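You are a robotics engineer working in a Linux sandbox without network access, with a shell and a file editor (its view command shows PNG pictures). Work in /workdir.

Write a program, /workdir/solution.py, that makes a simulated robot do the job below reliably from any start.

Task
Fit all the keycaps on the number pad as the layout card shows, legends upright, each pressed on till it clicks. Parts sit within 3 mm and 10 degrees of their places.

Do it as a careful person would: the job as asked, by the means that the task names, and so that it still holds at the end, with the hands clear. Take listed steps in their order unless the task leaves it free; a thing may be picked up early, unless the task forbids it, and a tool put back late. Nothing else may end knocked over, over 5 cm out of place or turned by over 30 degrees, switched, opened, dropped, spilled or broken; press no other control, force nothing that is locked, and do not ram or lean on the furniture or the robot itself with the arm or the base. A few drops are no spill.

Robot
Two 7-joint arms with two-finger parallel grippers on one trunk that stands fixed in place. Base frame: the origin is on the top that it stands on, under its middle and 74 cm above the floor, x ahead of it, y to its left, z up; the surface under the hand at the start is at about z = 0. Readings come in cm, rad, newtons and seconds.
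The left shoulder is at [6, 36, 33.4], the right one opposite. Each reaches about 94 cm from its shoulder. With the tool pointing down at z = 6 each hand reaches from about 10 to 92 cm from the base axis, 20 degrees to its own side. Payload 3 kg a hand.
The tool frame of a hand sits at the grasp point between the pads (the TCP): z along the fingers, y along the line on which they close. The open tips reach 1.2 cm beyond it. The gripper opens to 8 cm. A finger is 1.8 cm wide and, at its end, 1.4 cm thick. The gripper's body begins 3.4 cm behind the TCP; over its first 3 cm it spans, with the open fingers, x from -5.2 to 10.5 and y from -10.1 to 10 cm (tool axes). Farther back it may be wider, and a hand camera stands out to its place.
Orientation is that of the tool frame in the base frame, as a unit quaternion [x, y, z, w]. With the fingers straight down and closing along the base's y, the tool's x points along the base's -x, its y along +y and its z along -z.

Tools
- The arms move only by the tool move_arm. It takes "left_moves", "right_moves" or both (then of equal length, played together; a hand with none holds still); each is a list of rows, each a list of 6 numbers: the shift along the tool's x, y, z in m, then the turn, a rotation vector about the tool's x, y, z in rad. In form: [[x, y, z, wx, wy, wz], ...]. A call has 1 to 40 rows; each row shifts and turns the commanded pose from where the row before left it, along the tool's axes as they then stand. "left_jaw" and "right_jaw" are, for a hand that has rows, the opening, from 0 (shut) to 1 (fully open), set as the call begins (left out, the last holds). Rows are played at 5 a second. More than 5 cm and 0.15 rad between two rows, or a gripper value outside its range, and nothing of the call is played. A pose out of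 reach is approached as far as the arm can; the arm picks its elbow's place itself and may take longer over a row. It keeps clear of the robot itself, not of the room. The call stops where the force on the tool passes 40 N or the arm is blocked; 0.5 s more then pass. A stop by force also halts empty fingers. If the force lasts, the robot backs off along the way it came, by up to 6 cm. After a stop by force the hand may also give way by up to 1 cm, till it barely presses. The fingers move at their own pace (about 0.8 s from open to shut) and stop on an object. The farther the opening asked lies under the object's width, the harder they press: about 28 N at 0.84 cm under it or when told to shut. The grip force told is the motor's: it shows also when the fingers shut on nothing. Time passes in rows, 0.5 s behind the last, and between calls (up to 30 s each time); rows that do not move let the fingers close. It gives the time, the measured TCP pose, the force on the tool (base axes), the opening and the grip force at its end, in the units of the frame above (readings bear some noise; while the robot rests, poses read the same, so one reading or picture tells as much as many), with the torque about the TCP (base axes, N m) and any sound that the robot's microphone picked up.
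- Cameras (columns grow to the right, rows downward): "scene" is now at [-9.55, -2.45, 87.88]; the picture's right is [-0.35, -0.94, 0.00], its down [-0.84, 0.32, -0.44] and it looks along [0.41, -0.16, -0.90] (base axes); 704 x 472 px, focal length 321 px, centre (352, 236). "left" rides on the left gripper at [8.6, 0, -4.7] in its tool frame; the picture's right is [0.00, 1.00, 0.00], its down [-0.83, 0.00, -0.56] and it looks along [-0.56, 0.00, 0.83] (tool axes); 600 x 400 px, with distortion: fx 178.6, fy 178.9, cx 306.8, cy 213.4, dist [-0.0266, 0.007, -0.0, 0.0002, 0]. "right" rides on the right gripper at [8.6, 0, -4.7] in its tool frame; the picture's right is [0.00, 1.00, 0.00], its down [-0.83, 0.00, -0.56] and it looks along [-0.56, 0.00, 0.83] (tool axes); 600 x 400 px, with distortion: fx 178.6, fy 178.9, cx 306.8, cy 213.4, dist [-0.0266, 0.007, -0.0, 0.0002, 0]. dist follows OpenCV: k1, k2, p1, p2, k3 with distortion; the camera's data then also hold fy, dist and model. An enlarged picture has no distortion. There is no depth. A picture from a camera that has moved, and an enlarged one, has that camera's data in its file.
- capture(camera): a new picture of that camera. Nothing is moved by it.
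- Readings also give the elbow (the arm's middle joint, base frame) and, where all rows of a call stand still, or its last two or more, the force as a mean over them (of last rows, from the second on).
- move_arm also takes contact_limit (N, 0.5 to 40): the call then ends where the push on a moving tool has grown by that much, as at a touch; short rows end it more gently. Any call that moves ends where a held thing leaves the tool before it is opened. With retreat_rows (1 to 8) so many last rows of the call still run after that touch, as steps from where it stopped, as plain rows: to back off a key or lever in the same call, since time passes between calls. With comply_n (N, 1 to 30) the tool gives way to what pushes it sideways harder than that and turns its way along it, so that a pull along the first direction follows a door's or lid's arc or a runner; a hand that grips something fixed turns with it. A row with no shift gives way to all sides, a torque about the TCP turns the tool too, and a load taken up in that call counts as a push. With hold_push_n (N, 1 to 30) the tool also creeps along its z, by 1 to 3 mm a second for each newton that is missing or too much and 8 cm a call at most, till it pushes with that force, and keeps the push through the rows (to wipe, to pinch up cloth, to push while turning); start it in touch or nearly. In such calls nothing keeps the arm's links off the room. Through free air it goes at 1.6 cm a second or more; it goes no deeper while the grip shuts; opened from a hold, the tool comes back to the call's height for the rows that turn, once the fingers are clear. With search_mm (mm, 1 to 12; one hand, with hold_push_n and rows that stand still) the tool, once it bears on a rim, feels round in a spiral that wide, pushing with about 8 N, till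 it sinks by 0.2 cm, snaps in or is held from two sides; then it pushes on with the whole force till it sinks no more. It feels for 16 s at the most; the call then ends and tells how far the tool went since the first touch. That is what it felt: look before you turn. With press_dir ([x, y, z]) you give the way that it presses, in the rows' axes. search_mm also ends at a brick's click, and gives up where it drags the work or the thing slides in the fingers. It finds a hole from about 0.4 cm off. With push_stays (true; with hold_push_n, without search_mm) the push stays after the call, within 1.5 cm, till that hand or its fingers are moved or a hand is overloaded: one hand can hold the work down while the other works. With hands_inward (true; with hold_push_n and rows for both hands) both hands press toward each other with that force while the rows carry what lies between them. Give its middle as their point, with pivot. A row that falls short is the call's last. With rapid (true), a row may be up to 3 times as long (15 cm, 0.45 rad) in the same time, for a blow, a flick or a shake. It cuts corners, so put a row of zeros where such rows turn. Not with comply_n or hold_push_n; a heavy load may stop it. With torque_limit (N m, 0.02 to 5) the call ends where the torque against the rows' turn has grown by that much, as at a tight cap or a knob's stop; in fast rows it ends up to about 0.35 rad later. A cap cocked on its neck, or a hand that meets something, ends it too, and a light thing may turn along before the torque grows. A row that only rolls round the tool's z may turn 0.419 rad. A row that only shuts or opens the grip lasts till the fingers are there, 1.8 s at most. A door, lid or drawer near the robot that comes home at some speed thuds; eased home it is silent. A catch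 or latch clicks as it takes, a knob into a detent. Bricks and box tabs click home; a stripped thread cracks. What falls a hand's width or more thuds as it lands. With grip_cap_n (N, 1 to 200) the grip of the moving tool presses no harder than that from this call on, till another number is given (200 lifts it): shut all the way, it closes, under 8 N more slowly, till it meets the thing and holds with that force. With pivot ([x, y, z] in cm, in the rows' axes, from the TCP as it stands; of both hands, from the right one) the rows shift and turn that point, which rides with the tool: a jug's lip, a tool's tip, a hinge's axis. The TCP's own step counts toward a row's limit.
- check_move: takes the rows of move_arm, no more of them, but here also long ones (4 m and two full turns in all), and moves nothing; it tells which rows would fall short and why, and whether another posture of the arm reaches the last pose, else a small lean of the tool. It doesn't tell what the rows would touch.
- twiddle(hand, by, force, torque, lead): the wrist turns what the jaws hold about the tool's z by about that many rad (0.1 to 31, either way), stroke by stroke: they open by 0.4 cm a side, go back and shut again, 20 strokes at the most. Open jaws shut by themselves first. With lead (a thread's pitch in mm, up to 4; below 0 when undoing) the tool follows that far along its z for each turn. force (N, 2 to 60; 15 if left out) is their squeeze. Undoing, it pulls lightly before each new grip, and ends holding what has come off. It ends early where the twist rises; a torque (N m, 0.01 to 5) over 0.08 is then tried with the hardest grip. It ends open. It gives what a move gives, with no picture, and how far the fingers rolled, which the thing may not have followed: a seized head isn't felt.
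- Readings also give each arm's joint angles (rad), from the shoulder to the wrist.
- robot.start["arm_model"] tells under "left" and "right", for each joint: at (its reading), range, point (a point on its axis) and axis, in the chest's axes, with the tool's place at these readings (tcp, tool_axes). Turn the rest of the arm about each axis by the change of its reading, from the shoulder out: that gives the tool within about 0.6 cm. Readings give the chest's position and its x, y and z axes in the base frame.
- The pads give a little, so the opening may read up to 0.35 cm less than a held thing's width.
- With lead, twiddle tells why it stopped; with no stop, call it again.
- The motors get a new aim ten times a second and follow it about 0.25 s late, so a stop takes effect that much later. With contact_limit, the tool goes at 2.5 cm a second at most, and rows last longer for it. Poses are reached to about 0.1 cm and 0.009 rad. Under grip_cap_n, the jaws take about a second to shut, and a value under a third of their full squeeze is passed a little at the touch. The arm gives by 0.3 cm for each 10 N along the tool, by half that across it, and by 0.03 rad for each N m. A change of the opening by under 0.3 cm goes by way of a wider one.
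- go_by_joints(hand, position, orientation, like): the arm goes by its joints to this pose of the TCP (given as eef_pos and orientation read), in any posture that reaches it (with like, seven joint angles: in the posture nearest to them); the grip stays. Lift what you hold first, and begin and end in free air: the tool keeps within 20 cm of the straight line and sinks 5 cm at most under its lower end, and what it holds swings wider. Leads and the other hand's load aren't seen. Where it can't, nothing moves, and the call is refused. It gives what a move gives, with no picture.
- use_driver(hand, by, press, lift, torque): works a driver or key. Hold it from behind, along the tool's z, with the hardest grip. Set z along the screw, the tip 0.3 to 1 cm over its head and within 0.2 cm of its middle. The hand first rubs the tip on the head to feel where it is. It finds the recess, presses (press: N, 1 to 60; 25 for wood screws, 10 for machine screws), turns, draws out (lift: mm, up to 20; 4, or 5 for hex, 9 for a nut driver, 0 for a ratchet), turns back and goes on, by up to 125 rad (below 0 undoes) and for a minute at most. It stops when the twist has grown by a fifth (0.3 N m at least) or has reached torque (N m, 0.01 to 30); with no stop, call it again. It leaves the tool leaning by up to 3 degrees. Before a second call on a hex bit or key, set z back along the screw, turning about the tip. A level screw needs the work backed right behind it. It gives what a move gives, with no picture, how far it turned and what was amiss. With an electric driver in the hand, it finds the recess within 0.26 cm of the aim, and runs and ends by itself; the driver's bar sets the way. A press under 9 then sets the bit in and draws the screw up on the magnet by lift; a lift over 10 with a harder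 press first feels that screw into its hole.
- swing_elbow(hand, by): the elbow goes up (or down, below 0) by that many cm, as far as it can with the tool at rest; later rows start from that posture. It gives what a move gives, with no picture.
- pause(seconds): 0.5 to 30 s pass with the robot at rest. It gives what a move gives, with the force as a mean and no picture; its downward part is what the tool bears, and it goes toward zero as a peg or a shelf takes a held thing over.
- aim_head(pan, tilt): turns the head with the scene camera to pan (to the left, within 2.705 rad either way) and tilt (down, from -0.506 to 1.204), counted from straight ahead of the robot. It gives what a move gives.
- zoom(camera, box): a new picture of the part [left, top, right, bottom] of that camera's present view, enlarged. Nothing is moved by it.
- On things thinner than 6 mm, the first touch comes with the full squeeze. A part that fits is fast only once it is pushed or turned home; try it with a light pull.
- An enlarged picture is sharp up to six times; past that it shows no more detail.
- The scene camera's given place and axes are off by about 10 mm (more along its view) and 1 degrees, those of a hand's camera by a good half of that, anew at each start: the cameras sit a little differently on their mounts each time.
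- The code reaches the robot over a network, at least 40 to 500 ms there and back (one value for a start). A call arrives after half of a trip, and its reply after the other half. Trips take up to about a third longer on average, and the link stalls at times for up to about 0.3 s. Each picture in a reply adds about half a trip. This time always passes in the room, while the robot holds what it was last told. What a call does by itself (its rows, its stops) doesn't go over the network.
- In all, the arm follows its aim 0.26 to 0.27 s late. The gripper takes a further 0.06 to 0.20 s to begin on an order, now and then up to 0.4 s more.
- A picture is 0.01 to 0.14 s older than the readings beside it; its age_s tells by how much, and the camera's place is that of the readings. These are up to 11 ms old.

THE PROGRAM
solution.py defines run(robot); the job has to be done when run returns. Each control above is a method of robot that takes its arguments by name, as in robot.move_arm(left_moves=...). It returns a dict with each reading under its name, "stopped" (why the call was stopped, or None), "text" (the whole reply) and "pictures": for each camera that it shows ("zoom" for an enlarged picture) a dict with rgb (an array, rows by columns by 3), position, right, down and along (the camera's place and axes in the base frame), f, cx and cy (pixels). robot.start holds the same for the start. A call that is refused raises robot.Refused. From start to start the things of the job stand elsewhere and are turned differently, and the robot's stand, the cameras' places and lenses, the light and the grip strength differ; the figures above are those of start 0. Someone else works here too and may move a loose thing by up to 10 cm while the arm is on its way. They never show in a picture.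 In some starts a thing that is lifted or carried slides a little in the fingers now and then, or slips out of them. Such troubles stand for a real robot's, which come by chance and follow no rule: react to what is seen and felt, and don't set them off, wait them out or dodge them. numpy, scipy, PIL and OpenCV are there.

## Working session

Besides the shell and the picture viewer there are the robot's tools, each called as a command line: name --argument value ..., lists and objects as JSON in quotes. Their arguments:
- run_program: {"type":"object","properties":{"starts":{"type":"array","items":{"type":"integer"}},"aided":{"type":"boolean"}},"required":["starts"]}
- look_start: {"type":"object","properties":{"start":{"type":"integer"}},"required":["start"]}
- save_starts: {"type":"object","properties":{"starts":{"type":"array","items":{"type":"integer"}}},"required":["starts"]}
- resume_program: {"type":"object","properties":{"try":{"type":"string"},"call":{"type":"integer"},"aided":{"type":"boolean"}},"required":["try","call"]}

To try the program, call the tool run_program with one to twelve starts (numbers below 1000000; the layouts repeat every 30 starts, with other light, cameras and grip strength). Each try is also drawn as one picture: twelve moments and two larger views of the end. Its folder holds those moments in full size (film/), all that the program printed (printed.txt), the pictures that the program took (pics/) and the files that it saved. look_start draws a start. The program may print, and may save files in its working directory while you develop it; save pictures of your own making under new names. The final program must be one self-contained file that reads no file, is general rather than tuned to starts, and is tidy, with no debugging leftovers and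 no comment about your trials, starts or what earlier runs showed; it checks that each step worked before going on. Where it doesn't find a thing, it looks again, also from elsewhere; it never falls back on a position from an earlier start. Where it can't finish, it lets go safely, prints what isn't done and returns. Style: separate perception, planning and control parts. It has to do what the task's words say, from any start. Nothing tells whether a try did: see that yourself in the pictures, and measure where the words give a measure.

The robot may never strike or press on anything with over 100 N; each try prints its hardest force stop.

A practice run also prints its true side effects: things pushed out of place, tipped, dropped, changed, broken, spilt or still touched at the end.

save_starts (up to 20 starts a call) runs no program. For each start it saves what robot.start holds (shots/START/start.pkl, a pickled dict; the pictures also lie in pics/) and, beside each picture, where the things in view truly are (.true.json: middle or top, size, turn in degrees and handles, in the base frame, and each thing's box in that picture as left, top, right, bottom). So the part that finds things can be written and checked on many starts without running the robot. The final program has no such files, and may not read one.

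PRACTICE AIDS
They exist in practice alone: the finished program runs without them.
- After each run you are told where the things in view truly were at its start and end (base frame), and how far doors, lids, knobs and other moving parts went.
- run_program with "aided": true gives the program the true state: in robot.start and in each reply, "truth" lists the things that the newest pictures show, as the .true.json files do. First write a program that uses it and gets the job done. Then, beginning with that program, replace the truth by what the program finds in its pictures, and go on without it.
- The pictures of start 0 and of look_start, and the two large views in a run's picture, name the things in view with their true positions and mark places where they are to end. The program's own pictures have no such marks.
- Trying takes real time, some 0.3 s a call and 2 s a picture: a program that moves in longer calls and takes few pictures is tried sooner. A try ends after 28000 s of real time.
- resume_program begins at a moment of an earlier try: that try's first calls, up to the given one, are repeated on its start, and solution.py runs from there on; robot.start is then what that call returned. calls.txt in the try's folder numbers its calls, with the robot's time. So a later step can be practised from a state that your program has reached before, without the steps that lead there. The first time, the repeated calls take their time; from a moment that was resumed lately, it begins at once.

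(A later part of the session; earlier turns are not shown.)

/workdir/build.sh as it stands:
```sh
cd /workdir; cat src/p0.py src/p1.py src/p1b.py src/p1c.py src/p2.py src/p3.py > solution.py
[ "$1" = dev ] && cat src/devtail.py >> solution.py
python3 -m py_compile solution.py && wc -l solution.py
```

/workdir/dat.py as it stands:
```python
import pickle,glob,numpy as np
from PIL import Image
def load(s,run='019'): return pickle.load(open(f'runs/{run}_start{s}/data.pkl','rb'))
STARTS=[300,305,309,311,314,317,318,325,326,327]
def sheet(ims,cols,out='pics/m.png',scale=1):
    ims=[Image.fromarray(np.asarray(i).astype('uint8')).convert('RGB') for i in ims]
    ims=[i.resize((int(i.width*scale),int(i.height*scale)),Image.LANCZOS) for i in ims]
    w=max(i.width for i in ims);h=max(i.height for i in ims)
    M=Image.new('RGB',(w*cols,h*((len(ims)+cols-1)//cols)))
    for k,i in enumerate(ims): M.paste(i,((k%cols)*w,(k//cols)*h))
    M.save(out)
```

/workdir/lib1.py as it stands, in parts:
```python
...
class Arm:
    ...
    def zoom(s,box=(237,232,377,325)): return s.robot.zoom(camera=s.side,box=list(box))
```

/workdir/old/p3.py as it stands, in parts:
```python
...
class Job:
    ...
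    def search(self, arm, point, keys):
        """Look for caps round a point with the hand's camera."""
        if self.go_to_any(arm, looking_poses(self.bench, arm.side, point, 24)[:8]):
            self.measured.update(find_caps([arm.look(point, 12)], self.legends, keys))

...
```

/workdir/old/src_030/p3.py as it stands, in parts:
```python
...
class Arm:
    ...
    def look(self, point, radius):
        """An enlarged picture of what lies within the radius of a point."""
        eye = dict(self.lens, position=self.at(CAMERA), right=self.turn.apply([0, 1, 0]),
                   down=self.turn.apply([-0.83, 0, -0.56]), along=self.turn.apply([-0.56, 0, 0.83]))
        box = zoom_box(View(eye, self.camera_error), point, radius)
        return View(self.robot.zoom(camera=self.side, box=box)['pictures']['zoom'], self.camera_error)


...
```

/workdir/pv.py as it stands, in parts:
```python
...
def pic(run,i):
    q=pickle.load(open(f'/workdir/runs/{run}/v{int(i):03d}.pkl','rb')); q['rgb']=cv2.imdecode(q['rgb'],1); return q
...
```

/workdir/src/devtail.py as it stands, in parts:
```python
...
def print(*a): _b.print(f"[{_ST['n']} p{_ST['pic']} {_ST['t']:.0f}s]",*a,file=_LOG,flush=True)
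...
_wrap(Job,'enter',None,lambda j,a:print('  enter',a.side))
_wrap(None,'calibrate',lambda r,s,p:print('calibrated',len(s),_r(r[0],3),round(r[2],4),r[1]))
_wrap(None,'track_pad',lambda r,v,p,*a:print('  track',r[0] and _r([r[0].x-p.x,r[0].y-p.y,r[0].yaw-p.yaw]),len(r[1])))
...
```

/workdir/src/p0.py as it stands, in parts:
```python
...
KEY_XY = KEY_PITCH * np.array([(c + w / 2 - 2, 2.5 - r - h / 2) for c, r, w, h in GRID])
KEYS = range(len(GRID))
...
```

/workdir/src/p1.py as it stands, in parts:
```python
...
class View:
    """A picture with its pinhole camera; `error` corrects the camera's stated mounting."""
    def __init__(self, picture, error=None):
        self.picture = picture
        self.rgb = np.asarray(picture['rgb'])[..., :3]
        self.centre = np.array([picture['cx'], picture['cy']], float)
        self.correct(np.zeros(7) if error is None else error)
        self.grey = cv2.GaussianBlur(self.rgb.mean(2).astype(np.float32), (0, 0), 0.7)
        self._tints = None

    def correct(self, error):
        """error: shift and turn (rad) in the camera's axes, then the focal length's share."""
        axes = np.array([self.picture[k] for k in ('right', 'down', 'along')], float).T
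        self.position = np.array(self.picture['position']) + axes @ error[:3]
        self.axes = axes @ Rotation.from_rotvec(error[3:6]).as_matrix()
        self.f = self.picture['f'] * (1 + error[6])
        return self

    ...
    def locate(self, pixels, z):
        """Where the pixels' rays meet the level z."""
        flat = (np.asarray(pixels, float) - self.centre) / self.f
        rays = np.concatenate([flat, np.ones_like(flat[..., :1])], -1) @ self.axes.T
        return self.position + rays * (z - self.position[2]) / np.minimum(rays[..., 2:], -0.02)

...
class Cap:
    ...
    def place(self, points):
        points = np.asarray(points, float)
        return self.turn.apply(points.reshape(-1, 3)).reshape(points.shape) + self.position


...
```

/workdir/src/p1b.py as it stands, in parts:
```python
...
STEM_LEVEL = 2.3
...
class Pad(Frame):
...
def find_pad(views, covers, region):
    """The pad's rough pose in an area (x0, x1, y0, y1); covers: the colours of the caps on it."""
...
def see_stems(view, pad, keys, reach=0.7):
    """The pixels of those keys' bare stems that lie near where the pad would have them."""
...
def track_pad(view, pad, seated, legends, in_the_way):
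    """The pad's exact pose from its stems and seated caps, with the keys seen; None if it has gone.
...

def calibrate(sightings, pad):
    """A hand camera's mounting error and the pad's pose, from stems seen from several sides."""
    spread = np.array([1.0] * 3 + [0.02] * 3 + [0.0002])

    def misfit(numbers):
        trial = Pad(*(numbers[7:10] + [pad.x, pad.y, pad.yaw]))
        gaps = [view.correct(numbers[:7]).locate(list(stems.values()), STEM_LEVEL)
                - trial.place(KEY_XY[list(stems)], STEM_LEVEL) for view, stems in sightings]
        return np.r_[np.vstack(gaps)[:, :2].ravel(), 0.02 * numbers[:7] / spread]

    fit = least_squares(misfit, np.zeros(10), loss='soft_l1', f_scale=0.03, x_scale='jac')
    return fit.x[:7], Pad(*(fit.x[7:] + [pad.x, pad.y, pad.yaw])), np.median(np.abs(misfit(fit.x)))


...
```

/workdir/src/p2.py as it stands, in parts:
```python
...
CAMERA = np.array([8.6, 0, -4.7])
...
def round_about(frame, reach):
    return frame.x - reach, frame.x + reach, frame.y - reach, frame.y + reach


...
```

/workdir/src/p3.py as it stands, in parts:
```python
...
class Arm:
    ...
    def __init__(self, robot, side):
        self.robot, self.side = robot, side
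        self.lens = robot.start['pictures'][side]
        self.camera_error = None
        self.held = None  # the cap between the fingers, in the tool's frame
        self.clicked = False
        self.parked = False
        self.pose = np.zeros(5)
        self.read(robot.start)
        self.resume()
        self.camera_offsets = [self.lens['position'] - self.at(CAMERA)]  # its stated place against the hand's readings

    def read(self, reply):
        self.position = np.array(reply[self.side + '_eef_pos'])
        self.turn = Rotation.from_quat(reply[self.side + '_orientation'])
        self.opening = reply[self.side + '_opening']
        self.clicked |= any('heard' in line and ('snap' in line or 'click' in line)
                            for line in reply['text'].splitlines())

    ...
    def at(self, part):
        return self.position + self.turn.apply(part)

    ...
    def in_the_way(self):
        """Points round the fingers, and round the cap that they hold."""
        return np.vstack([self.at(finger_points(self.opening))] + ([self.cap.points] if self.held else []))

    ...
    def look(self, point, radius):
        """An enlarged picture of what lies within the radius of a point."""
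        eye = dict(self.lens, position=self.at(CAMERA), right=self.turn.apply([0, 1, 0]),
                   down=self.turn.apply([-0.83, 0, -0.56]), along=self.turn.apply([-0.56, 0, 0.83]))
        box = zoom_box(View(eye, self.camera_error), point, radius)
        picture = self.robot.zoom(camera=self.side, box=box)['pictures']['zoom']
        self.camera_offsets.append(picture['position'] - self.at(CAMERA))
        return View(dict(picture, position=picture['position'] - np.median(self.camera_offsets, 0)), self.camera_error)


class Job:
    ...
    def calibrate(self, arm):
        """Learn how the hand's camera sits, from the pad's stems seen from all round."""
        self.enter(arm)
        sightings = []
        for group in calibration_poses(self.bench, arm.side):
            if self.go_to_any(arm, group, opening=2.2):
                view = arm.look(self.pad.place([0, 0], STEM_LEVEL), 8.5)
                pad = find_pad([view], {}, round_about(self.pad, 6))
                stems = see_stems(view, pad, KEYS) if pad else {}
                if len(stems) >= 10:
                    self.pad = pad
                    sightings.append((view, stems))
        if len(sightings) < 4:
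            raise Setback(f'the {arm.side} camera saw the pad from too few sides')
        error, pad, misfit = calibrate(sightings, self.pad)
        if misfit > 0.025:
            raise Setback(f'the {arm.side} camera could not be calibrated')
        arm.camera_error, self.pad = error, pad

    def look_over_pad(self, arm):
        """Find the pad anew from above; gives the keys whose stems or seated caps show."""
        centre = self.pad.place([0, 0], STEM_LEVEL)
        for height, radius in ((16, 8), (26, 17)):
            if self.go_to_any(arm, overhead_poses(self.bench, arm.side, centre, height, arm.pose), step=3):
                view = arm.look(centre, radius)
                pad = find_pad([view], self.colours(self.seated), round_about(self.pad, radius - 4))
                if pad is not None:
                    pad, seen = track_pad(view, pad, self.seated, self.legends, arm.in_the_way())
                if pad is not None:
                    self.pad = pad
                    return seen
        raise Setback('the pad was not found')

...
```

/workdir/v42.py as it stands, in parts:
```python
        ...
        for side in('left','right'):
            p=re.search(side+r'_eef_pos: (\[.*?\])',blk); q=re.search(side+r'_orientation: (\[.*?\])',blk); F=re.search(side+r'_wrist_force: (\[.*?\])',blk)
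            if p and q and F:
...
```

```bash
cd /workdir; cat dev.py; cat v43.py | head -40; cat lay.py | head -30; cat pv.py; cat rp.py
```

```text
from dat import *
exec(''.join(open(f'src/{n}.py').read() for n in('p0','p1','p1b','p1c','p2','p3')))
NAMES=['num lock','slash','star','seven','eight','nine','four','five','six','one','two','three','minus','plus','enter','zero','dot']
from v36 import *
def sights(run):
    L=open(f'runs/{run}/log.txt').read().replace('np.float64','').splitlines(); errs=[]
    for l in L:
        m=re.search(r'calibrated \d+ (\[.*?\])',l)
        if m: errs.append(np.array(eval(m[1])))
        m=re.search(r'\] (seat|finish|fetch) (\w+) (\w+)',l)
        if m: side=m[2]; k=[n.split()[0] for n in NAMES].index(m[3]); last=l
        m=re.search(r'p(\d+) \d+s\] (  sight |!! setback: the cap is not where)',l)
        if m: yield int(m[1]),k,errs[side=='right'],'sight' in m[2],last
if __name__=='__main__':
  ims=[]
  for run in ('041_start3016','041_start3018','041_start3023','041_start3026','041_start3028','041_start3041'):
    leg=legs(run)
    for p,k,e,ok,last in sights(run):
        if ok: continue
        q=pic(run,p); v=View(q,e); t=[t for t in q['truth'] or [] if t['name']==NAMES[k]+' keycap']
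        out=[]; im=q['rgb'].copy()
        for o in cap_outlines(v,leg[k].colour):
            cap,mis=fit_upright(v,o,k); r=best_reading(v,cap,k,leg); cv2.polylines(im,[o],True,(255,0,0))
            long = max(cv2.minAreaRect(v.locate(o, 0.6)[:, :2].astype(np.float32))[1])
            out.append((np.round(cap.position,1).tolist(),round(mis,3),round(float(r[0]),2),round(long,2)))
        print(run,p,NAMES[k],t and t[0]['centre'],out); cv2.putText(im,run[-4:]+f' {p}',(4,24),0,.8,(255,255,0),2); ims.append(im)
  sheet(ims,5,scale=.45)
import json,glob,numpy as np
def things(s):
    T={}
    for f in sorted(glob.glob(f'shots/{s}/pics/*.true.json')):
        for t in json.load(open(f))['things']: T.setdefault(t['name'],t)
    return T
if __name__=='__main__':
  for s in range(30):
    T=things(s); caps={k.replace(' keycap',''):v for k,v in T.items() if 'keycap' in k}
    card=[v for k,v in T.items() if 'layout' in k]
    pad=T['number pad']; out=f"{s} n={len(caps)} pad {pad['centre'][:2]} {pad['yaw']}"
    if card:
        c=card[0]; a=np.radians(c['yaw']); ex=np.array([np.cos(a),np.sin(a)]); ey=np.array([-ex[1],ex[0]])
        d=[]
        for k,v in caps.items():
            q=np.array(v['centre'][:2])-c['centre'][:2]; u,w=q@ex,q@ey
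            d.append((round(np.hypot(max(0,abs(u)-21),max(0,abs(w)-9.65)),1),round(u),k))
        out+=f" card {sorted(d)[:3]}"
    P=np.array([v['centre'][:2] for v in caps.values()])
    D=np.linalg.norm(P[:,None]-P[None],axis=2)+np.eye(len(P))*99
    a=np.radians(pad['yaw']); ex=np.array([np.cos(a),np.sin(a)]); ey=np.array([-ex[1],ex[0]]); q=P-pad['centre'][:2]
    dp=np.hypot(np.maximum(0,abs(q@ex)-4.5),np.maximum(0,abs(q@ey)-5.85))
    out+=f" nn {D.min():.1f} pad {dp.min():.1f} mast {P[np.argmin(np.linalg.norm(P,axis=1))]} base {np.linalg.norm(np.c_[P[:,0]-6,abs(P[:,1])-36],axis=1).min():.1f}"
    print(out.replace('np.float64',''))
import sys,pickle,cv2,numpy as np
from dat import sheet
def pic(run,i):
    q=pickle.load(open(f'/workdir/runs/{run}/v{int(i):03d}.pkl','rb')); q['rgb']=cv2.imdecode(q['rgb'],1); return q
if __name__=='__main__':
    run=sys.argv[1]; cols=int(sys.argv[2]); sc=float(sys.argv[3]); ims=[]
    for i in sys.argv[4:]:
        r,i=i.split(':') if ':' in i else (run,i)
        im=pic(r,i)['rgb'].copy(); cv2.putText(im,i,(4,24),0,.8,(255,255,0),2); ims.append(im)
    sheet(ims,cols,scale=sc)
import sys,re
run=sys.argv[1]; T=open(f'/workdir/runs/{run}/replies.txt').read().split('--- ')[1:]
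want=set()
for a in sys.argv[2:]:
    lo,_,hi=a.partition('-'); want|=set(range(int(lo),int(hi or lo)+1))
for t in T:
    n=int(t.split()[0])
    if n in want:
        L=t.splitlines(); side='left' if 'left' in L[0] else 'right'
        if 'check_move' in L[0]: print(L[0],' '.join(L[1:])[:230])
        else: print(re.sub("[{}']|_moves|move_arm ",'',L[0])[:70],'|',' '.join(re.sub(side+'_|eef_|wrist_|,','',l) for l in L[1:] if (l.startswith(side+'_') and any(w in l for w in('pos','wrist_force:','opening','gripper'))) or 'heard' in l or 'short' in l)[:230])
```

```bash
cd /workdir; cat v36.py | head -20; python3 rp.py 046_start5025 50-78 | cut -c1-220; python3 pv.py 046_start5025 4 0.6 23 24 25 26 27 28 29
```

```text
from dev import *
from pv import pic
import glob,re,os
# collect (run, pic, key, Cap, View) for press pictures
def legs(run): return [Legend(c,patterns(f)[0] if f.ndim==2 else f) for c,f in pickle.load(open(f'runs/{run}/legends.pkl','rb'))]
def cases(run):
    L=open(f'runs/{run}/log.txt').read().replace('np.float64','').splitlines(); errs=[]; out=[]
    leg=legs(run)
    for l in L:
        m=re.search(r'calibrated \d+ (\[.*?\])',l)
        if m: errs.append(np.array(eval(m[1])))
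        m=re.search(r'\] (seat|finish|fetch) (\w+) (\w+)',l)
        if m: side=m[2]; k=[n.split()[0] for n in NAMES].index(m[3])
        m=re.search(r'p(\d+) \d+s\]   (shows|sight) ',l)
        if m:
            q=pic(run,m[1]); t=[t for t in q['truth'] or [] if t['name']==NAMES[k]+' keycap']
            if t: out.append((run,m[2],int(m[1]),k,q,errs[side=='right'],t[0],leg))
    return out
if __name__=='__main__':
    ims=[]
50 left: 8 | pos: [25.24 4.02 37.85] force: [-0.1 0.3 -0.8] opening: 2.18 gripper_force: 0.1
51 go_by_joints hand: left, position: [33.9724485721799, 0.75028906676 | pos: [33.99 0.77 39.98] force: [-0.3 -0.9 0.0] opening: 2.18 gripper_force: 0.1
52 go_by_joints hand: left, position: [51.0, 36.0, 40.0], orientation: | pos: [50.98 36.0 39.95] force: [0.2 -0.7 0.0] opening: 2.18 gripper_force: 0.0
53 go_by_joints hand: left, position: [28.67980607127886, 80.560368003 | pos: [28.76 80.55 39.97] force: [-0.3 -0.2 0.8] opening: 2.18 gripper_force: 0.1
54 go_by_joints hand: left, position: [-31.32928828538536, 80.39058724 | pos: [-31.29 80.42 40.0] force: [-0.7 -0.1 -0.5] opening: 2.18 gripper_force: 0.2
55 go_by_joints hand: right, position: [28.67980607127886, -80.5603680 | pos: [28.53 -80.63 39.98] force: [0.8 0.1 -0.5] opening: 7.99 gripper_force: 0.0
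56 go_by_joints hand: right, position: [51.0, -36.0, 40.0], orientatio | pos: [50.99 -36.06 39.97] force: [0.1 -0.3 -0.4] opening: 7.99 gripper_force: 0.0
57 go_by_joints hand: right, position: [33.9724485721799, -0.750289066 | pos: [33.93 -0.75 39.95] force: [0.4 0.1 0.7] opening: 7.99 gripper_force: 0.1
58 check_move {'right_moves': 2} every row is in reach
59 right: 11, right_jaw: 0.275 | pos: [29.46 2.81 12.04] force: [-0.3 0.0 -0.1] opening: 2.23 gripper_force: 0.0
60 zoom camera: right, box: [173, 118, 437, 294] | 
61 check_move {'right_moves': 2} every row is in reach
62 right: 9, right_jaw: 0.275 | pos: [26.33 7.93 15.16] force: [-0.4 0.6 -0.1] opening: 2.23 gripper_force: 0.0
63 zoom camera: right, box: [160, 117, 388, 269] | 
64 check_move {'right_moves': 1} every row is in reach
65 right: 4, right_jaw: 0.275 | pos: [31.42 1.66 10.05] force: [-0.2 0.7 0.4] opening: 2.23 gripper_force: 0.0
66 zoom camera: right, box: [194, 87, 514, 300] | 
67 check_move {'right_moves': 2} every row is in reach
68 right: 10, right_jaw: 0.275 | pos: [27.07 5.6 9.06] force: [-0.8 0.4 -0.5] opening: 2.23 gripper_force: 0.0
69 zoom camera: right, box: [152, 98, 475, 313] | 
70 check_move {'right_moves': 2} every row is in reach
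71 right: 8, right_jaw: 0.275 | pos: [23.66 1.02 12.04] force: [0.3 0.0 0.0] opening: 2.23 gripper_force: 0.0
72 zoom camera: right, box: [144, 129, 398, 298] | 
73 check_move {'right_moves': 1} every row is in reach
74 right: 3, right_jaw: 0.275 | pos: [27.82 8.0 14.98] force: [0.4 0.3 -0.9] opening: 2.23 gripper_force: 0.0
75 zoom camera: right, box: [224, 113, 455, 267] | 
76 check_move {'right_moves': 2} every row is in reach
77 right: 9, right_jaw: 0.275 | pos: [25.68 2.63 11.17] force: [0.5 -0.1 -0.9] opening: 2.23 gripper_force: 0.1
78 zoom camera: right, box: [174, 106, 456, 294] | 
```

View /workdir/pics/m.png

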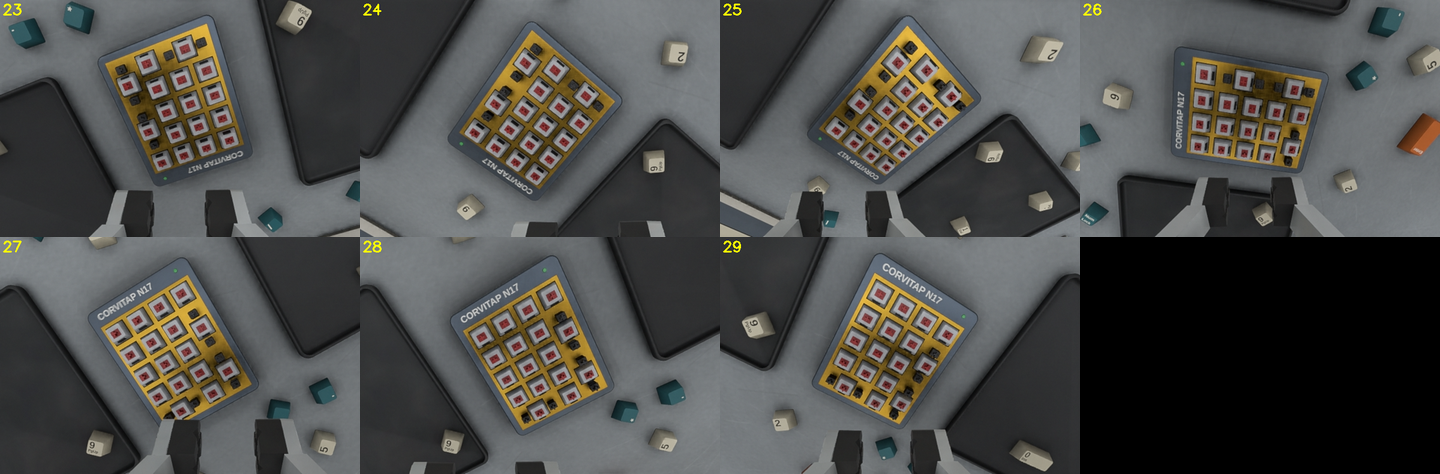

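```bash
cd /workdir; sed -n '/^--- 59 /,/^--- 62 /p' runs/046_start5025/replies.txt | cut -c1-250; cat > v52.py <<'E'
from v36 import *
import sys
def replies(run):
    R={}
    for t in open(f'runs/{run}/replies.txt').read().split('--- ')[1:]:
        R[int(t.split()[0])]=t
    return R
def reading(R,n,side):
    while n>0:
        m=re.search(side+r'_eef_pos: (\[.*?\])',R[n]); o=re.search(side+r'_orientation: (\[.*?\])',R[n])
        if m and o: return np.array(eval(m[1])),Rotation.from_quat(eval(o[1]))
        n-=1
def calviews(run):
    L=open(f'runs/{run}/log.txt').read().replace('np.float64','').splitlines(); R=replies(run); out=[]
    for l in L:
        m=re.search(r'p(\d+) \d+s\] calibrated (\d+) (\[.*?\]) \S+ (Pad.*)',l)
        if m:
            side=['left','right'][len(out)]; pad=eval(m[4]); qs=[]
            for i in range(int(m[1])-6,int(m[1])+1):
                q=pic(run,i)
                if 'camera\': \''+side in R[q['n']].splitlines()[0]:
                    q['hand']=reading(R,q['n'],side); qs.append(q)
            out.append((side,pad,qs))
    return out
if __name__=='__main__':
  for run in sys.argv[1:]:
    for side,pad,qs in calviews(run):
        print(run,side,pad)
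        offs=[q['position']-(q['hand'][0]+q['hand'][1].apply(CAMERA)) for q in qs]
        S=[]
        for q,o in zip(qs,offs):
            ax=np.array([q[k] for k in('right','down','along')]).T
            loc=q['hand'][1].inv().apply(ax.T).T
            v=View(dict(q,position=q['position']-np.median(offs,0))); S.append((v,see_stems(v,pad,KEYS)))
            print('  off',np.round(o,2),'tool',np.round(q['hand'][1].inv().apply(o),2),'age',q.get('age_s'),'right',np.round(loc[:,0],3),len(S[-1][1]))
        e,p,m=calibrate(S,pad); print('  ',np.round(e,3),p,round(m,4))
        for v,st in S:
            g=v.correct(e).locate(list(st.values()),STEM_LEVEL)-p.place(KEY_XY[list(st)],STEM_LEVEL)
            print('     mean',np.round(g.mean(0)[:2],3),'sd',np.round(g.std(0)[:2],3))
E
python3 v52.py 046_start5025 046_start5030 046_start5023
```

```text
--- 59 move_arm {'right_moves': 11, 'right_jaw': 0.275}
t: 84.4
left_eef_pos: [-31.27, 80.43, 40.0]
left_orientation: [0.906, -0.423, -0.001, -0.001]
left_wrist_force: [-0.4, 0.5, 0.1]
left_moment: [-0.01, 0.0, -0.01]
left_opening: 2.18
left_gripper_force: 0.1
left_joint angles: [-2.206, 0.058, -0.065, 1.822, 0.007, 1.26, -0.005]
left_elbow: [-0.54, 43.65, 64.64]
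right_eef_pos: [29.46, 2.81, 12.04]
right_orientation: [0.172, 0.976, 0.024, -0.129]
right_wrist_force: [-0.3, 0.0, -0.1]
right_moment: [-0.03, -0.01, -0.03]
right_opening: 2.23
right_gripper_force: 0.0
right_joint angles: [0.716, 0.161, 0.26, 2.499, 0.394, 0.588, 0.984]
right_elbow: [14.33, -25.94, 63.38]
right joints allow a turn about the tool's z of: [1.047, -5.585]
chest position: [-0.0, -0.01, 33.38]
chest axes: [[1.0, 0.0, 0.0], [0.0, 1.0, 0.0], [0.0, 0.0, 1.0]]
head pan, tilt: [0.0, 1.201]
--- 60 zoom {'camera': 'right', 'box': [173, 118, 437, 294]}
2.21 times; it has an f, cx and cy of its own
--- 61 check_move {'right_moves': 2}
every row is in reach
--- 62 move_arm {'right_moves': 9, 'right_jaw': 0.275}
046_start5025 left Pad(x=27.39749076812384, y=3.4683347714960595, yaw=-90.07635426660396)
  off [-0.01  0.05  0.1 ] tool [ 0.02  0.05 -0.1 ] age 0.113 right [-0.001  1.     0.003] 0
  off [0.   0.02 0.07] tool [ 0.03  0.02 -0.07] age 0.104 right [-0.001  1.     0.001] 0
  off [-0.03  0.01  0.05] tool [ 0.04 -0.01 -0.05] age 0.116 right [0.001 1.    0.   ] 0
  off [-0.03  0.01  0.06] tool [ 0.02 -0.03 -0.05] age 0.116 right [-0.     1.     0.001] 0
  off [-0.02  0.03  0.02] tool [ 0.01 -0.04 -0.01] age 0.106 right [ 0.001  1.    -0.   ] 0
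  off [-0.01  0.01  0.08] tool [ 0.01 -0.01 -0.07] age 0.118 right [0.    1.    0.001] 0
  off [0.01 0.   0.07] tool [ 0.02 -0.   -0.06] age 0.089 right [ 0.002  1.    -0.   ] 0Traceback (most recent call last):
  File "/workdir/v52.py", line 36, in <module>
    e,p,m=calibrate(S,pad); print('  ',np.round(e,3),p,round(m,4))
          ~~~~~~~~~^^^^^^^
  File "<string>", line 500, in calibrate
    return func(*args, **kwargs)
    vector_fun = VectorFunction(
        fun_wrapped,
    ...<6 lines>...
        workers=workers
    )
    self._update_fun()
    ~~~~~~~~~~~~~~~~^^
    self.f = self.fun_wrapped(xp_copy(self.x))
             ~~~~~~~~~~~~~~~~^^^^^^^^^^^^^^^^^
    return np.atleast_1d(self.fun(x))
                         ~~~~~~~~^^^
    return self.f(x, *self.args, **self.kwargs)
           ~~~~~~^^^^^^^^^^^^^^^^^^^^^^^^^^^^^^
  File "<string>", line 496, in misfit
  File "<string>", line 67, in locate
ValueError: operands could not be broadcast together with shapes (0,) (2,) 
```

```bash
cd /workdir; sed -i 's/S.append((v,see_stems(v,pad,KEYS)))/S.append((v,see_stems(v,find_pad([v],{},round_about(pad,6)),KEYS)))/' v52.py; python3 v52.py 046_start5025 046_start5030 046_start5023 2>&1 | tail -100
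```

```text
046_start5025 left Pad(x=27.39749076812384, y=3.4683347714960595, yaw=-90.07635426660396)
  off [-0.01  0.05  0.1 ] tool [ 0.02  0.05 -0.1 ] age 0.113 right [-0.001  1.     0.003] 17
  off [0.   0.02 0.07] tool [ 0.03  0.02 -0.07] age 0.104 right [-0.001  1.     0.001] 17
  off [-0.03  0.01  0.05] tool [ 0.04 -0.01 -0.05] age 0.116 right [0.001 1.    0.   ] 17
  off [-0.03  0.01  0.06] tool [ 0.02 -0.03 -0.05] age 0.116 right [-0.     1.     0.001] 17
  off [-0.02  0.03  0.02] tool [ 0.01 -0.04 -0.01] age 0.106 right [ 0.001  1.    -0.   ] 17
  off [-0.01  0.01  0.08] tool [ 0.01 -0.01 -0.07] age 0.118 right [0.    1.    0.001] 17
  off [0.01 0.   0.07] tool [ 0.02 -0.   -0.06] age 0.089 right [ 0.002  1.    -0.   ] 17
   [ 0.533  0.758 -0.008  0.002  0.003 -0.008 -0.   ] Pad(x=np.float64(27.387445826944077), y=np.float64(3.4816825724839577), yaw=np.float64(-90.0942160541745)) 0.0052
     mean [ 0.015 -0.006] sd [0.004 0.004]
     mean [-0.003  0.001] sd [0.003 0.004]
     mean [0.003 0.016] sd [0.003 0.005]
     mean [-0.013 -0.001] sd [0.006 0.005]
     mean [ 0.002 -0.   ] sd [0.008 0.007]
     mean [0.    0.003] sd [0.004 0.004]
     mean [-0.004 -0.012] sd [0.003 0.005]
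046_start5025 right Pad(x=27.572851800897713, y=3.5478876487358857, yaw=-89.6874959878296)
  off [-0.19  0.06 -0.1 ] tool [ 0.17 -0.01  0.14] age 0.113 right [-0.     1.     0.002] 17
  off [-0.16 -0.24 -0.1 ] tool [ 0.24 -0.08  0.17] age 0.093 right [0.001 1.    0.001] 17
  off [-0.12 -0.21 -0.13] tool [ 0.22 -0.09  0.15] age 0.085 right [ 0.     1.    -0.001] 17
  off [ 0.11 -0.32 -0.08] tool [ 0.3  -0.05  0.17] age 0.113 right [-0.     1.    -0.001] 17
  off [ 0.33 -0.2   0.  ] tool [0.35 0.01 0.16] age 0.106 right [0.001 1.    0.001] 17
  off [ 0.31 -0.16 -0.08] tool [ 0.32 -0.02  0.17] age 0.085 right [0.001 1.    0.   ] 17
  off [ 0.32  0.09 -0.12] tool [0.28 0.08 0.19] age 0.108 right [ 0.     1.    -0.002] 17
   [ 0.04   0.937 -0.425 -0.001  0.008  0.004 -0.   ] Pad(x=np.float64(27.347954038763557), y=np.float64(3.6277339509596143), yaw=np.float64(-89.855618314623)) 0.0071
     mean [ 0.003 -0.004] sd [0.005 0.005]
     mean [-0.006  0.006] sd [0.004 0.003]
     mean [-0.01   0.002] sd [0.005 0.011]
     mean [0.003 0.003] sd [0.006 0.005]
     mean [ 0.009 -0.003] sd [0.004 0.005]
     mean [0.012 0.008] sd [0.008 0.003]
     mean [-0.01  -0.012] sd [0.005 0.005]
046_start5030 left Pad(x=27.381978111087577, y=3.479723853834841, yaw=-90.03175614130895)
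  off [0.01 0.02 0.12] tool [ 0.02  0.01 -0.11] age 0.032 right [0.    1.    0.001] 17
  off [-0.02 -0.03  0.14] tool [ 0.03 -0.04 -0.13] age 0.047 right [0.003 1.    0.   ] 17
  off [-0.   0.   0.1] tool [ 0.01  0.   -0.1 ] age 0.052 right [0.002 1.    0.001] 17
  off [-0.05 -0.03  0.11] tool [-0.01 -0.05 -0.12] age 0.05 right [ 0.  1. -0.] 17
  off [-0.04  0.01  0.09] tool [ 0.01 -0.03 -0.09] age 0.048 right [ 0.002  1.    -0.001] 17
  off [-0.06 -0.06  0.12] tool [-0.04  0.02 -0.13] age 0.04 right [-0.     1.     0.001] 17
  off [-0.06  0.04  0.11] tool [-0.04 -0.   -0.13] age 0.038 right [0.003 1.    0.   ] 17
   [ 0.394  0.222  0.713  0.    -0.002  0.    -0.   ] Pad(x=np.float64(27.417310624942683), y=np.float64(3.4873223121584482), yaw=np.float64(-89.98705609287119)) 0.0067
     mean [ 0.004 -0.023] sd [0.003 0.005]
     mean [0.003 0.001] sd [0.003 0.005]
     mean [0.011 0.022] sd [0.003 0.006]
     mean [-0.014  0.005] sd [0.005 0.004]
     mean [ 0.004 -0.006] sd [0.005 0.005]
     mean [-0.002  0.003] sd [0.004 0.006]
     mean [-0.007 -0.001] sd [0.005 0.006]
046_start5030 right Pad(x=27.19725434283924, y=3.4218934858829217, yaw=-89.41345950883932)
  off [ 0.46 -0.12 -0.8 ] tool [-0.66  0.05  0.65] age 0.038 right [0.002 1.    0.   ] 17
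  off [ 0.35  0.21 -0.82] tool [-0.6  -0.07  0.69] age 0.029 right [-0.001  1.    -0.   ] 17
  off [ 0.42  0.27 -0.74] tool [-0.56 -0.06  0.69] age 0.018 right [0.001 1.    0.001] 17
  off [ 0.08  0.32 -0.84] tool [-0.51 -0.14  0.73] age 0.015 right [-0.     1.    -0.001] 17
  off [-0.02  0.1  -0.85] tool [-0.41 -0.07  0.75] age 0.037 right [ 0.     1.    -0.001] 17
  off [-0.21  0.12 -0.84] tool [-0.45 -0.    0.75] age 0.036 right [-0.001  1.     0.   ] 17
  off [-0.17 -0.19 -0.8 ] tool [-0.44  0.08  0.71] age 0.033 right [0.001 1.    0.001] 17
   [ 1.149 -0.574 -1.545 -0.002 -0.007 -0.016  0.   ] Pad(x=np.float64(27.48583341983424), y=np.float64(3.348452679051617), yaw=np.float64(-89.19228068217008)) 0.0158
     mean [-0.023 -0.002] sd [0.015 0.008]
     mean [0.023 0.024] sd [0.014 0.008]
     mean [0.014 0.012] sd [0.011 0.01 ]
     mean [-0.018 -0.009] sd [0.004 0.007]
     mean [ 0.029 -0.029] sd [0.008 0.006]
     mean [ 0.012 -0.008] sd [0.005 0.006]
     mean [-0.066  0.011] sd [0.012 0.005]
046_start5023 left Pad(x=27.392645216522396, y=13.500701410785323, yaw=-90.01475341614879)
  off [-0.02  0.03  0.09] tool [ 0.03  0.04 -0.08] age 0.046 right [ 0.001  1.    -0.001] 13
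  off [-0.02  0.01  0.11] tool [ 0.05 -0.01 -0.1 ] age 0.048 right [ 0.002  1.    -0.001] 17
  off [ 0.01 -0.01  0.07] tool [-0.01 -0.01 -0.07] age 0.049 right [ 0.001  1.    -0.001] 8
Traceback (most recent call last):
  File "/workdir/v52.py", line 34, in <module>
    v=View(dict(q,position=q['position']-np.median(offs,0))); S.append((v,see_stems(v,find_pad([v],{},round_about(pad,6)),KEYS)))
                                                                          ~~~~~~~~~^^^^^^^^^^^^^^^^^^^^^^^^^^^^^^^^^^^^^^^^^^^^
  File "<string>", line 443, in see_stems
AttributeError: 'NoneType' object has no attribute 'place'
```

```bash
cd /workdir; cat > v53.py <<'E'
from v52 import *
def alloffs(run):
    R=replies(run); out={'left':[],'right':[]}
    for f in sorted(glob.glob(f'runs/{run}/v*.pkl')):
        q=pickle.load(open(f,'rb')); h=R[q['n']].splitlines()[0]
        for side in out:
            if "camera': '"+side in h:
                p,r=reading(R,q['n'],side); out[side].append((q['position']-p-r.apply(CAMERA),r,p,np.array([q[k] for k in('right','down','along')])))
    return out
if __name__=='__main__':
  for run in sorted(os.listdir('runs')):
    if run[:3] in sys.argv[1:]:
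        for side,O in alloffs(run).items():
            if len(O)<7: continue
            A=np.vstack([np.hstack([np.eye(3),r.as_matrix()]) for o,r,p,ax in O]); b=np.ravel([o[0] for o in O])
            x=np.linalg.lstsq(A,b,rcond=None)[0]
            loc=np.mean([r.inv().apply(ax) for o,r,p,ax in O],0)
            print(run,side[0],len(O),'base',np.round(x[:3],2),'local',np.round(x[3:],2),'sd',np.round((A@x-b).reshape(-1,3).std(0),3),'along',np.round(loc[2],3))
E
python3 v53.py 046 044; python3 - <<'E'
import pickle,glob,numpy as np
from scipy.spatial.transform import Rotation
for f in sorted(glob.glob('/workdir/shots/*/start.pkl'))[:60]:
    s=pickle.load(open(f,'rb')); o=[]
    for side in('left','right'):
        r=Rotation.from_quat(s[side+'_orientation']); p=s['pictures'][side]
        o.append(np.round(r.inv().apply(p['position']-np.array(s[side+'_eef_pos']))-[8.6,0,-4.7],2).tolist())
    if np.abs(o).max()>0.15: print(f.split('/')[-2],o)
print(len(glob.glob('/workdir/shots/*/start.pkl')))
E
```

```text
044_start4021 l 7 base [ 0.03 -0.02 -0.06] local [ 0.02 -0.01 -0.14] sd [0.007 0.011 0.022] along [-0.563  0.     0.827]
044_start4021 r 70 base [-0.06  0.06 -0.  ] local [-0.02 -0.   -0.03] sd [0.016 0.018 0.016] along [-0.562  0.     0.827]
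044_start4022 l 16 base [-0.02 -0.01  0.07] local [-0.35 -0.    0.46] sd [0.018 0.013 0.016] along [-0.562  0.     0.827]
044_start4022 r 55 base [0.08 0.01 0.04] local [-0.04  0.    0.01] sd [0.017 0.015 0.016] along [-0.562  0.     0.827]
044_start4023 l 10 base [-0.03  0.02  0.03] local [-0.02  0.01 -0.06] sd [0.012 0.013 0.013] along [-0.563 -0.     0.827]
044_start4023 r 65 base [ 0.05 -0.08  0.  ] local [-0.03 -0.   -0.02] sd [0.02  0.018 0.022] along [-0.562  0.     0.827]
044_start4024 l 63 base [0.04 0.02 0.09] local [-0.03 -0.   -0.03] sd [0.021 0.019 0.021] along [-0.562  0.001  0.827]
044_start4024 r 48 base [-0.11 -0.02  0.02] local [-0.03  0.01 -0.  ] sd [0.018 0.019 0.016] along [-0.563 -0.     0.827]
044_start4025 l 37 base [-0.02 -0.03  0.05] local [-0.02  0.   -0.07] sd [0.017 0.015 0.014] along [-0.564  0.     0.826]
044_start4025 r 50 base [ 0.08  0.08 -0.03] local [-0.02  0.   -0.06] sd [0.018 0.019 0.017] along [-0.561 -0.001  0.827]
044_start4026 l 56 base [0.02 0.02 0.08] local [-0.02  0.   -0.03] sd [0.02  0.02  0.016] along [-0.563 -0.     0.827]
044_start4026 r 46 base [-0.09 -0.05 -0.08] local [-0.01 -0.   -0.11] sd [0.017 0.024 0.016] along [-0.562 -0.001  0.827]
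044_start4027 l 31 base [-0.03 -0.    0.09] local [-0.02 -0.   -0.03] sd [0.017 0.018 0.021] along [-0.562  0.     0.827]
044_start4027 r 57 base [ 0.1  -0.05 -0.01] local [-0.02  0.   -0.03] sd [0.018 0.015 0.019] along [-0.562  0.     0.827]
044_start4028 l 51 base [-0.02 -0.02  0.05] local [-0.02 -0.   -0.05] sd [0.013 0.022 0.017] along [-0.563  0.     0.827]
044_start4028 r 34 base [ 0.08  0.05 -0.03] local [-0.02 -0.   -0.06] sd [0.018 0.019 0.016] along [-0.562 -0.     0.827]
044_start4029 l 47 base [-0.02 -0.    0.05] local [-0.03 -0.   -0.04] sd [0.022 0.019 0.021] along [-0.562  0.     0.827]
044_start4029 r 44 base [ 0.08  0.02 -0.02] local [-0.02 -0.   -0.04] sd [0.02  0.016 0.018] along [-0.563 -0.     0.826]
044_start4030 l 37 base [0.03 0.01 0.06] local [-0.02  0.   -0.03] sd [0.018 0.015 0.017] along [-0.563  0.     0.827]
044_start4030 r 43 base [-0.08 -0.01 -0.02] local [-0.02  0.   -0.05] sd [0.019 0.017 0.015] along [-0.562  0.     0.827]
044_start4044 l 49 base [-0.02 -0.    0.06] local [-0.02  0.01 -0.03] sd [0.017 0.018 0.015] along [-0.562  0.     0.827]
044_start4044 r 46 base [ 0.08 -0.01 -0.  ] local [-0.02  0.   -0.03] sd [0.017 0.02  0.016] along [-0.562  0.     0.827]
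044_start4047 l 17 base [-0.    0.03  0.01] local [-0.01 -0.   -0.09] sd [0.02  0.027 0.025] along [-0.562  0.001  0.827]
044_start4047 r 69 base [-0.   -0.08 -0.  ] local [-0.02  0.   -0.03] sd [0.017 0.02  0.016] along [-0.563 -0.     0.826]
046_start5010 l 46 base [-0.01  0.03  0.05] local [-0.02  0.   -0.04] sd [0.024 0.016 0.015] along [-0.563 -0.     0.827]
046_start5010 r 41 base [ 0.01 -0.09  0.05] local [-0.04 -0.    0.02] sd [0.016 0.017 0.015] along [-0.562  0.     0.827]
046_start5018 l 43 base [-0.01 -0.03  0.05] local [-0.02 -0.   -0.06] sd [0.015 0.018 0.017] along [-0.562 -0.     0.827]
046_start5018 r 40 base [ 0.06  0.09 -0.15] local [-0.04  0.   -0.1 ] sd [0.017 0.017 0.017] along [-0.563 -0.001  0.827]
046_start5021 l 22 base [-0.03  0.01  0.08] local [-0.02  0.   -0.03] sd [0.019 0.021 0.029] along [-0.563  0.     0.827]
046_start5021 r 75 base [ 0.08 -0.08 -0.04] local [-0.02  0.   -0.06] sd [0.021 0.02  0.028] along [-0.562 -0.001  0.827]
046_start5022 l 39 base [-0.03 -0.01  0.06] local [-0.02  0.01 -0.05] sd [0.018 0.018 0.021] along [-0.561  0.     0.828]
046_start5022 r 39 base [ 0.11  0.03 -0.06] local [-0.    0.   -0.08] sd [0.02  0.02  0.013] along [-0.563  0.001  0.827]
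046_start5023 l 44 base [-0.03  0.01  0.09] local [-0.03  0.   -0.02] sd [0.015 0.016 0.018] along [-0.562  0.001  0.827]
046_start5023 r 37 base [ 0.1  -0.04 -0.04] local [-0.01 -0.   -0.06] sd [0.018 0.018 0.015] along [-0.563  0.001  0.826]
046_start5024 l 52 base [ 0.03 -0.01  0.06] local [-0.02  0.01 -0.05] sd [0.02  0.021 0.018] along [-0.563  0.     0.827]
046_start5024 r 40 base [-0.09  0.05 -0.08] local [-0.01  0.   -0.1 ] sd [0.018 0.018 0.02 ] along [-0.562  0.     0.827]
046_start5025 l 67 base [-0.02  0.01  0.04] local [ 0.02 -0.   -0.02] sd [0.021 0.017 0.016] along [-0.563 -0.     0.827]
046_start5025 r 111 base [ 0.06 -0.05 -0.02] local [0.25 0.   0.14] sd [0.021 0.018 0.017] along [-0.562  0.     0.827]
046_start5026 l 28 base [-0.02 -0.02  0.05] local [-0.02  0.   -0.05] sd [0.02  0.016 0.019] along [-0.562 -0.     0.827]
046_start5026 r 57 base [0.09 0.04 0.  ] local [-0.03 -0.   -0.02] sd [0.02  0.018 0.017] along [-0.563 -0.     0.827]
046_start5027 l 35 base [-0.03  0.01  0.05] local [-0.02 -0.   -0.07] sd [0.02  0.018 0.018] along [-0.562  0.001  0.827]
046_start5027 r 51 base [ 0.11 -0.04 -0.  ] local [-0.03 -0.   -0.02] sd [0.018 0.022 0.019] along [-0.562  0.     0.827]
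046_start5028 l 37 base [ 0.01 -0.02  0.08] local [-0.03  0.   -0.02] sd [0.019 0.024 0.025] along [-0.563  0.     0.827]
046_start5028 r 42 base [-0.02  0.1  -0.05] local [-0.   -0.   -0.07] sd [0.015 0.02  0.019] along [-0.562  0.     0.827]
046_start5030 l 85 base [-0.03 -0.    0.08] local [-0.02 -0.   -0.04] sd [0.02  0.019 0.018] along [-0.563  0.001  0.827]
046_start5030 r 97 base [ 0.12 -0.02 -0.06] local [-0.52 -0.01  0.65] sd [0.019 0.019 0.016] along [-0.562 -0.     0.827]
046_start5036 l 39 base [ 0.02 -0.03  0.07] local [-0.03 -0.   -0.04] sd [0.017 0.021 0.016] along [-0.562  0.     0.827]
046_start5036 r 55 base [-0.04  0.08 -0.03] local [-0.02 -0.   -0.06] sd [0.016 0.014 0.019] along [-0.562 -0.     0.827]
28 [[0.01, 0.01, -0.1], [-0.18, -0.01, -0.01]]
30
```

save_starts --starts '[5025,5030,4022]'

```text
shots/5025: start.pkl, pics/000_scene.true.json, pics/000_right.true.json, pics/000_left.true.json
shots/5030: start.pkl, pics/000_scene.true.json, pics/000_right.true.json, pics/000_left.true.json
shots/4022: start.pkl, pics/000_scene.true.json, pics/000_right.true.json, pics/000_left.true.json
```

```bash
cd /workdir; python3 - <<'E'
import pickle,glob,numpy as np
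from scipy.spatial.transform import Rotation
for f in (5025,5030,4022):
    s=pickle.load(open(f'shots/{f}/start.pkl','rb')); o=[]
    for side in('left','right'):
        r=Rotation.from_quat(s[side+'_orientation']); p=s['pictures'][side]
        o.append(np.round(r.inv().apply(p['position']-np.array(s[side+'_eef_pos']))-[8.6,0,-4.7],2).tolist()+[p['f']])
    print(f,o)
E
cat > v54.py <<'E'
from v53 import *
for run in sorted(os.listdir('runs')):
    if run[:3] in ('036','037','038','039','040','041','042','043','045'):
        try: AO=alloffs(run)
        except Exception as e: continue
        for side,O in AO.items():
            if len(O)<7: continue
            A=np.vstack([np.hstack([np.eye(3),r.as_matrix()]) for o,r,p,ax in O]); b=np.ravel([o[0] for o in O])
            x=np.linalg.lstsq(A,b,rcond=None)[0]
            if np.abs(x[3:]).max()>0.15: print(run,side[0],len(O),'base',np.round(x[:3],2),'local',np.round(x[3:],2),'sd',np.round((A@x-b).reshape(-1,3).std(0),3))
            else: print('.',end='')
E
timeout 400 python3 v54.py
```

```text
5025 [[0.05, 0.03, -0.08, 178.6], [0.19, -0.06, 0.15, 178.6]]
5030 [[-0.01, 0.01, -0.14, 178.6], [-0.63, -0.02, 0.71, 178.6]]
4022 [[-0.29, 0.0, 0.37, 178.6], [-0.09, 0.01, -0.04, 178.6]]
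.....................................................041_start3018 r 42 base [ 0.04 -0.06  0.09] local [-0.21 -0.01  0.29] sd [0.017 0.021 0.015]
.041_start3019 r 37 base [ 0.11 -0.01 -0.16] local [ 0.02  0.01 -0.18] sd [0.019 0.02  0.012]
.......041_start3026 r 42 base [-0.05 -0.1   0.04] local [-0.38 -0.    0.52] sd [0.017 0.015 0.017]
...............043_start3020 r 37 base [-0.07  0.08  0.22] local [-0.08  0.01  0.19] sd [0.017 0.027 0.018]
............................
```

```bash
cd /workdir; python3 - <<'E'
import re
def sub(f,a,b):
    s=open(f).read(); assert s.count(a)==1,(f,a,s.count(a)); open(f,'w').write(s.replace(a,b))
sub('src/p1.py','self.correct(np.zeros(7) if error is None else error)','self.correct(np.zeros(10) if error is None else error)')
sub('src/p1.py','''"""error: shift and turn (rad) in the camera's axes, then the focal length's share."""''','''"""error: shift and turn (rad) in the camera's axes, the focal length's share, and shift in the base frame."""''')
sub('src/p1.py',"self.position = np.array(self.picture['position']) + axes @ error[:3]\n","self.position = np.array(self.picture['position']) + axes @ error[:3] + error[7:]\n")
sub('src/p1b.py','''def calibrate(sightings, pad):
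    """A hand camera's mounting error and the pad's pose, from stems seen from several sides."""
    spread = np.array([1.0] * 3 + [0.02] * 3 + [0.0002])

    def misfit(numbers):
        trial = Pad(*(numbers[7:10] + [pad.x, pad.y, pad.yaw]))
        gaps = [view.correct(numbers[:7]).locate(list(stems.values()), STEM_LEVEL)
''','''def base_shift(hands):
    """What makes a camera's stated places agree with its hand's readings; hands: (offset between them, turn)."""
    terms = np.vstack([np.c_[-np.eye(3), turn.as_matrix()] for _, turn in hands] + [0.25 * np.eye(6)[:3]])
    return np.linalg.lstsq(terms, np.r_[np.ravel([offset for offset, _ in hands]), 0, 0, 0], rcond=None)[0][:3]


def calibrate(sightings, pad, shift):
    """A hand camera's error and the pad's pose, from stems seen from several sides."""
    spread = np.array([1.0] * 3 + [0.02] * 3 + [0.0002])

    def misfit(numbers):
        trial = Pad(*(numbers[7:] + [pad.x, pad.y, pad.yaw]))
        gaps = [view.correct(np.r_[numbers[:7], shift]).locate(list(stems.values()), STEM_LEVEL)
''')
sub('src/p1b.py','''    return fit.x[:7], Pad(*(fit.x[7:] + [pad.x, pad.y, pad.yaw])), np.median(np.abs(misfit(fit.x)))''','''    return np.r_[fit.x[:7], shift], Pad(*(fit.x[7:] + [pad.x, pad.y, pad.yaw])), np.median(np.abs(misfit(fit.x)))''')
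sub('src/p3.py','''        self.camera_offsets = [self.lens['position'] - self.at(CAMERA)]  # its stated place against the hand's readings
''','''        self.camera_place = self.turn.inv().apply(self.lens['position'] - self.position)
''')
sub('src/p3.py','''position=self.at(CAMERA), right=''','''position=self.at(self.camera_place), right=''')
sub('src/p3.py','''        picture = self.robot.zoom(camera=self.side, box=box)['pictures']['zoom']
        self.camera_offsets.append(picture['position'] - self.at(CAMERA))
        return View(dict(picture, position=picture['position'] - np.median(self.camera_offsets, 0)), self.camera_error)
''','''        return View(self.robot.zoom(camera=self.side, box=box)['pictures']['zoom'], self.camera_error)
''')
sub('src/p3.py','''        sightings = []
        for group''','''        sightings, hands = [], []
        for group''')
sub('src/p3.py','''                view = arm.look(self.pad.place([0, 0], STEM_LEVEL), 8.5)
''','''                view = arm.look(self.pad.place([0, 0], STEM_LEVEL), 8.5)
                hands.append((view.picture['position'] - arm.position, arm.turn))
''')
sub('src/p3.py','calibrate(sightings, self.pad)\n','calibrate(sightings, self.pad, base_shift(hands))\n')
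sub('src/p3.py','''                if pad is not None:
                    pad, seen = track_pad(view, pad, self.seated, self.legends, arm.in_the_way())
''','''                for _ in range(2):
                    if pad is not None:
                        pad, seen = track_pad(view, pad, self.seated, self.legends, arm.in_the_way())
''')
sub('src/devtail.py',"lambda r,s,p:print('calibrated'","lambda r,s,p,*a:print('calibrated'")
E
cat > v55.py <<'E'
from v52 import *
for run in sys.argv[1:]:
    o=[]
    for side,pad,qs in calviews(run):
        S=[]
        for q in qs:
            v=View(q); p=find_pad([v],{},round_about(pad,6)); st=see_stems(v,p,KEYS) if p else {}
            if len(st)>=10: S.append((v,st))
        e,p,m=calibrate(S,pad,base_shift([(q['position']-q['hand'][0],q['hand'][1]) for q in qs]))
        o.append(f"{side[0]} {np.round(e[7:],2)} {p.x:.3f} {p.y:.3f} {p.yaw:.2f} m={m:.4f}")
    print(run,*o,flush=True)
E
python3 v55.py $(ls runs | grep ^046) 044_start4022 041_start3026
```

```text
046_start5010 l [ 0.01 -0.03 -0.05] 18.581 -5.353 97.34 m=0.0068 r [-0.01  0.08 -0.02] 18.577 -5.372 97.35 m=0.0067
046_start5018 l [ 0.01  0.03 -0.05] 27.419 -1.475 -90.01 m=0.0054 r [-0.07 -0.1   0.1 ] 27.414 -1.480 -90.01 m=0.0066
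046_start5021 l [ 0.03 -0.01 -0.09] 27.416 8.496 -89.94 m=0.0065 r [-0.08  0.08  0.03] 27.410 8.498 -89.95 m=0.0047
046_start5022 l [0.03 0.01 0.03] 27.400 -6.456 -89.99 m=0.0062 r [-0.12 -0.02  0.04] 27.392 -6.448 -89.95 m=0.0065
046_start5023 l [ 0.04 -0.01 -0.1 ] 27.406 13.496 -89.97 m=0.0039 r [-0.11  0.03  0.05] 27.403 13.518 -89.94 m=0.0061
046_start5024 l [-0.02  0.01 -0.09] 27.417 8.491 -89.95 m=0.0088 r [ 0.1  -0.04  0.03] 27.416 8.492 -90.02 m=0.0071
046_start5025 l [ 0.01 -0.02 -0.01] 27.391 3.476 -90.03 m=0.0056 r [-0.07  0.04 -0.03] 27.384 3.474 -90.00 m=0.0082
046_start5026 l [ 0.03  0.03 -0.05] 30.514 4.928 -90.71 m=0.0089 r [-0.09 -0.04  0.03] 30.510 4.919 -90.54 m=0.0057
046_start5027 l [ 0.03 -0.01 -0.04] 27.408 3.486 -89.99 m=0.0060 r [-0.12  0.02 -0.01] 27.389 3.477 -90.15 m=0.0063
046_start5028 l [-0.01  0.01 -0.07] 21.076 2.868 -4.66 m=0.0066 r [ 0.03 -0.1   0.02] 21.072 2.883 -4.83 m=0.0064
046_start5030 l [ 0.03 -0.   -0.07] 27.406 3.485 -89.94 m=0.0074 r [-0.12  0.01  0.05] 27.419 3.492 -89.84 m=0.0035
046_start5036 l [-0.02  0.03 -0.06] 17.505 4.440 76.91 m=0.0063 r [ 0.05 -0.08  0.01] 17.505 4.432 76.95 m=0.0058
044_start4022 l [ 0.02  0.01 -0.05] 27.395 3.510 -90.03 m=0.0031 r [-0.07 -0.   -0.04] 27.390 3.507 -89.95 m=0.0077
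041_start3026 l [-0.01 -0.03 -0.01] 17.502 4.417 76.84 m=0.0101 r [ 0.05  0.1  -0.03] 17.516 4.423 76.78 m=0.0070
```

```bash
cd /workdir; for r in 5010 5027; do grep -B6 -A4 "STOP the force" runs/046_start$r/log.txt | cut -c1-200; done
```

```text
(no output)
```

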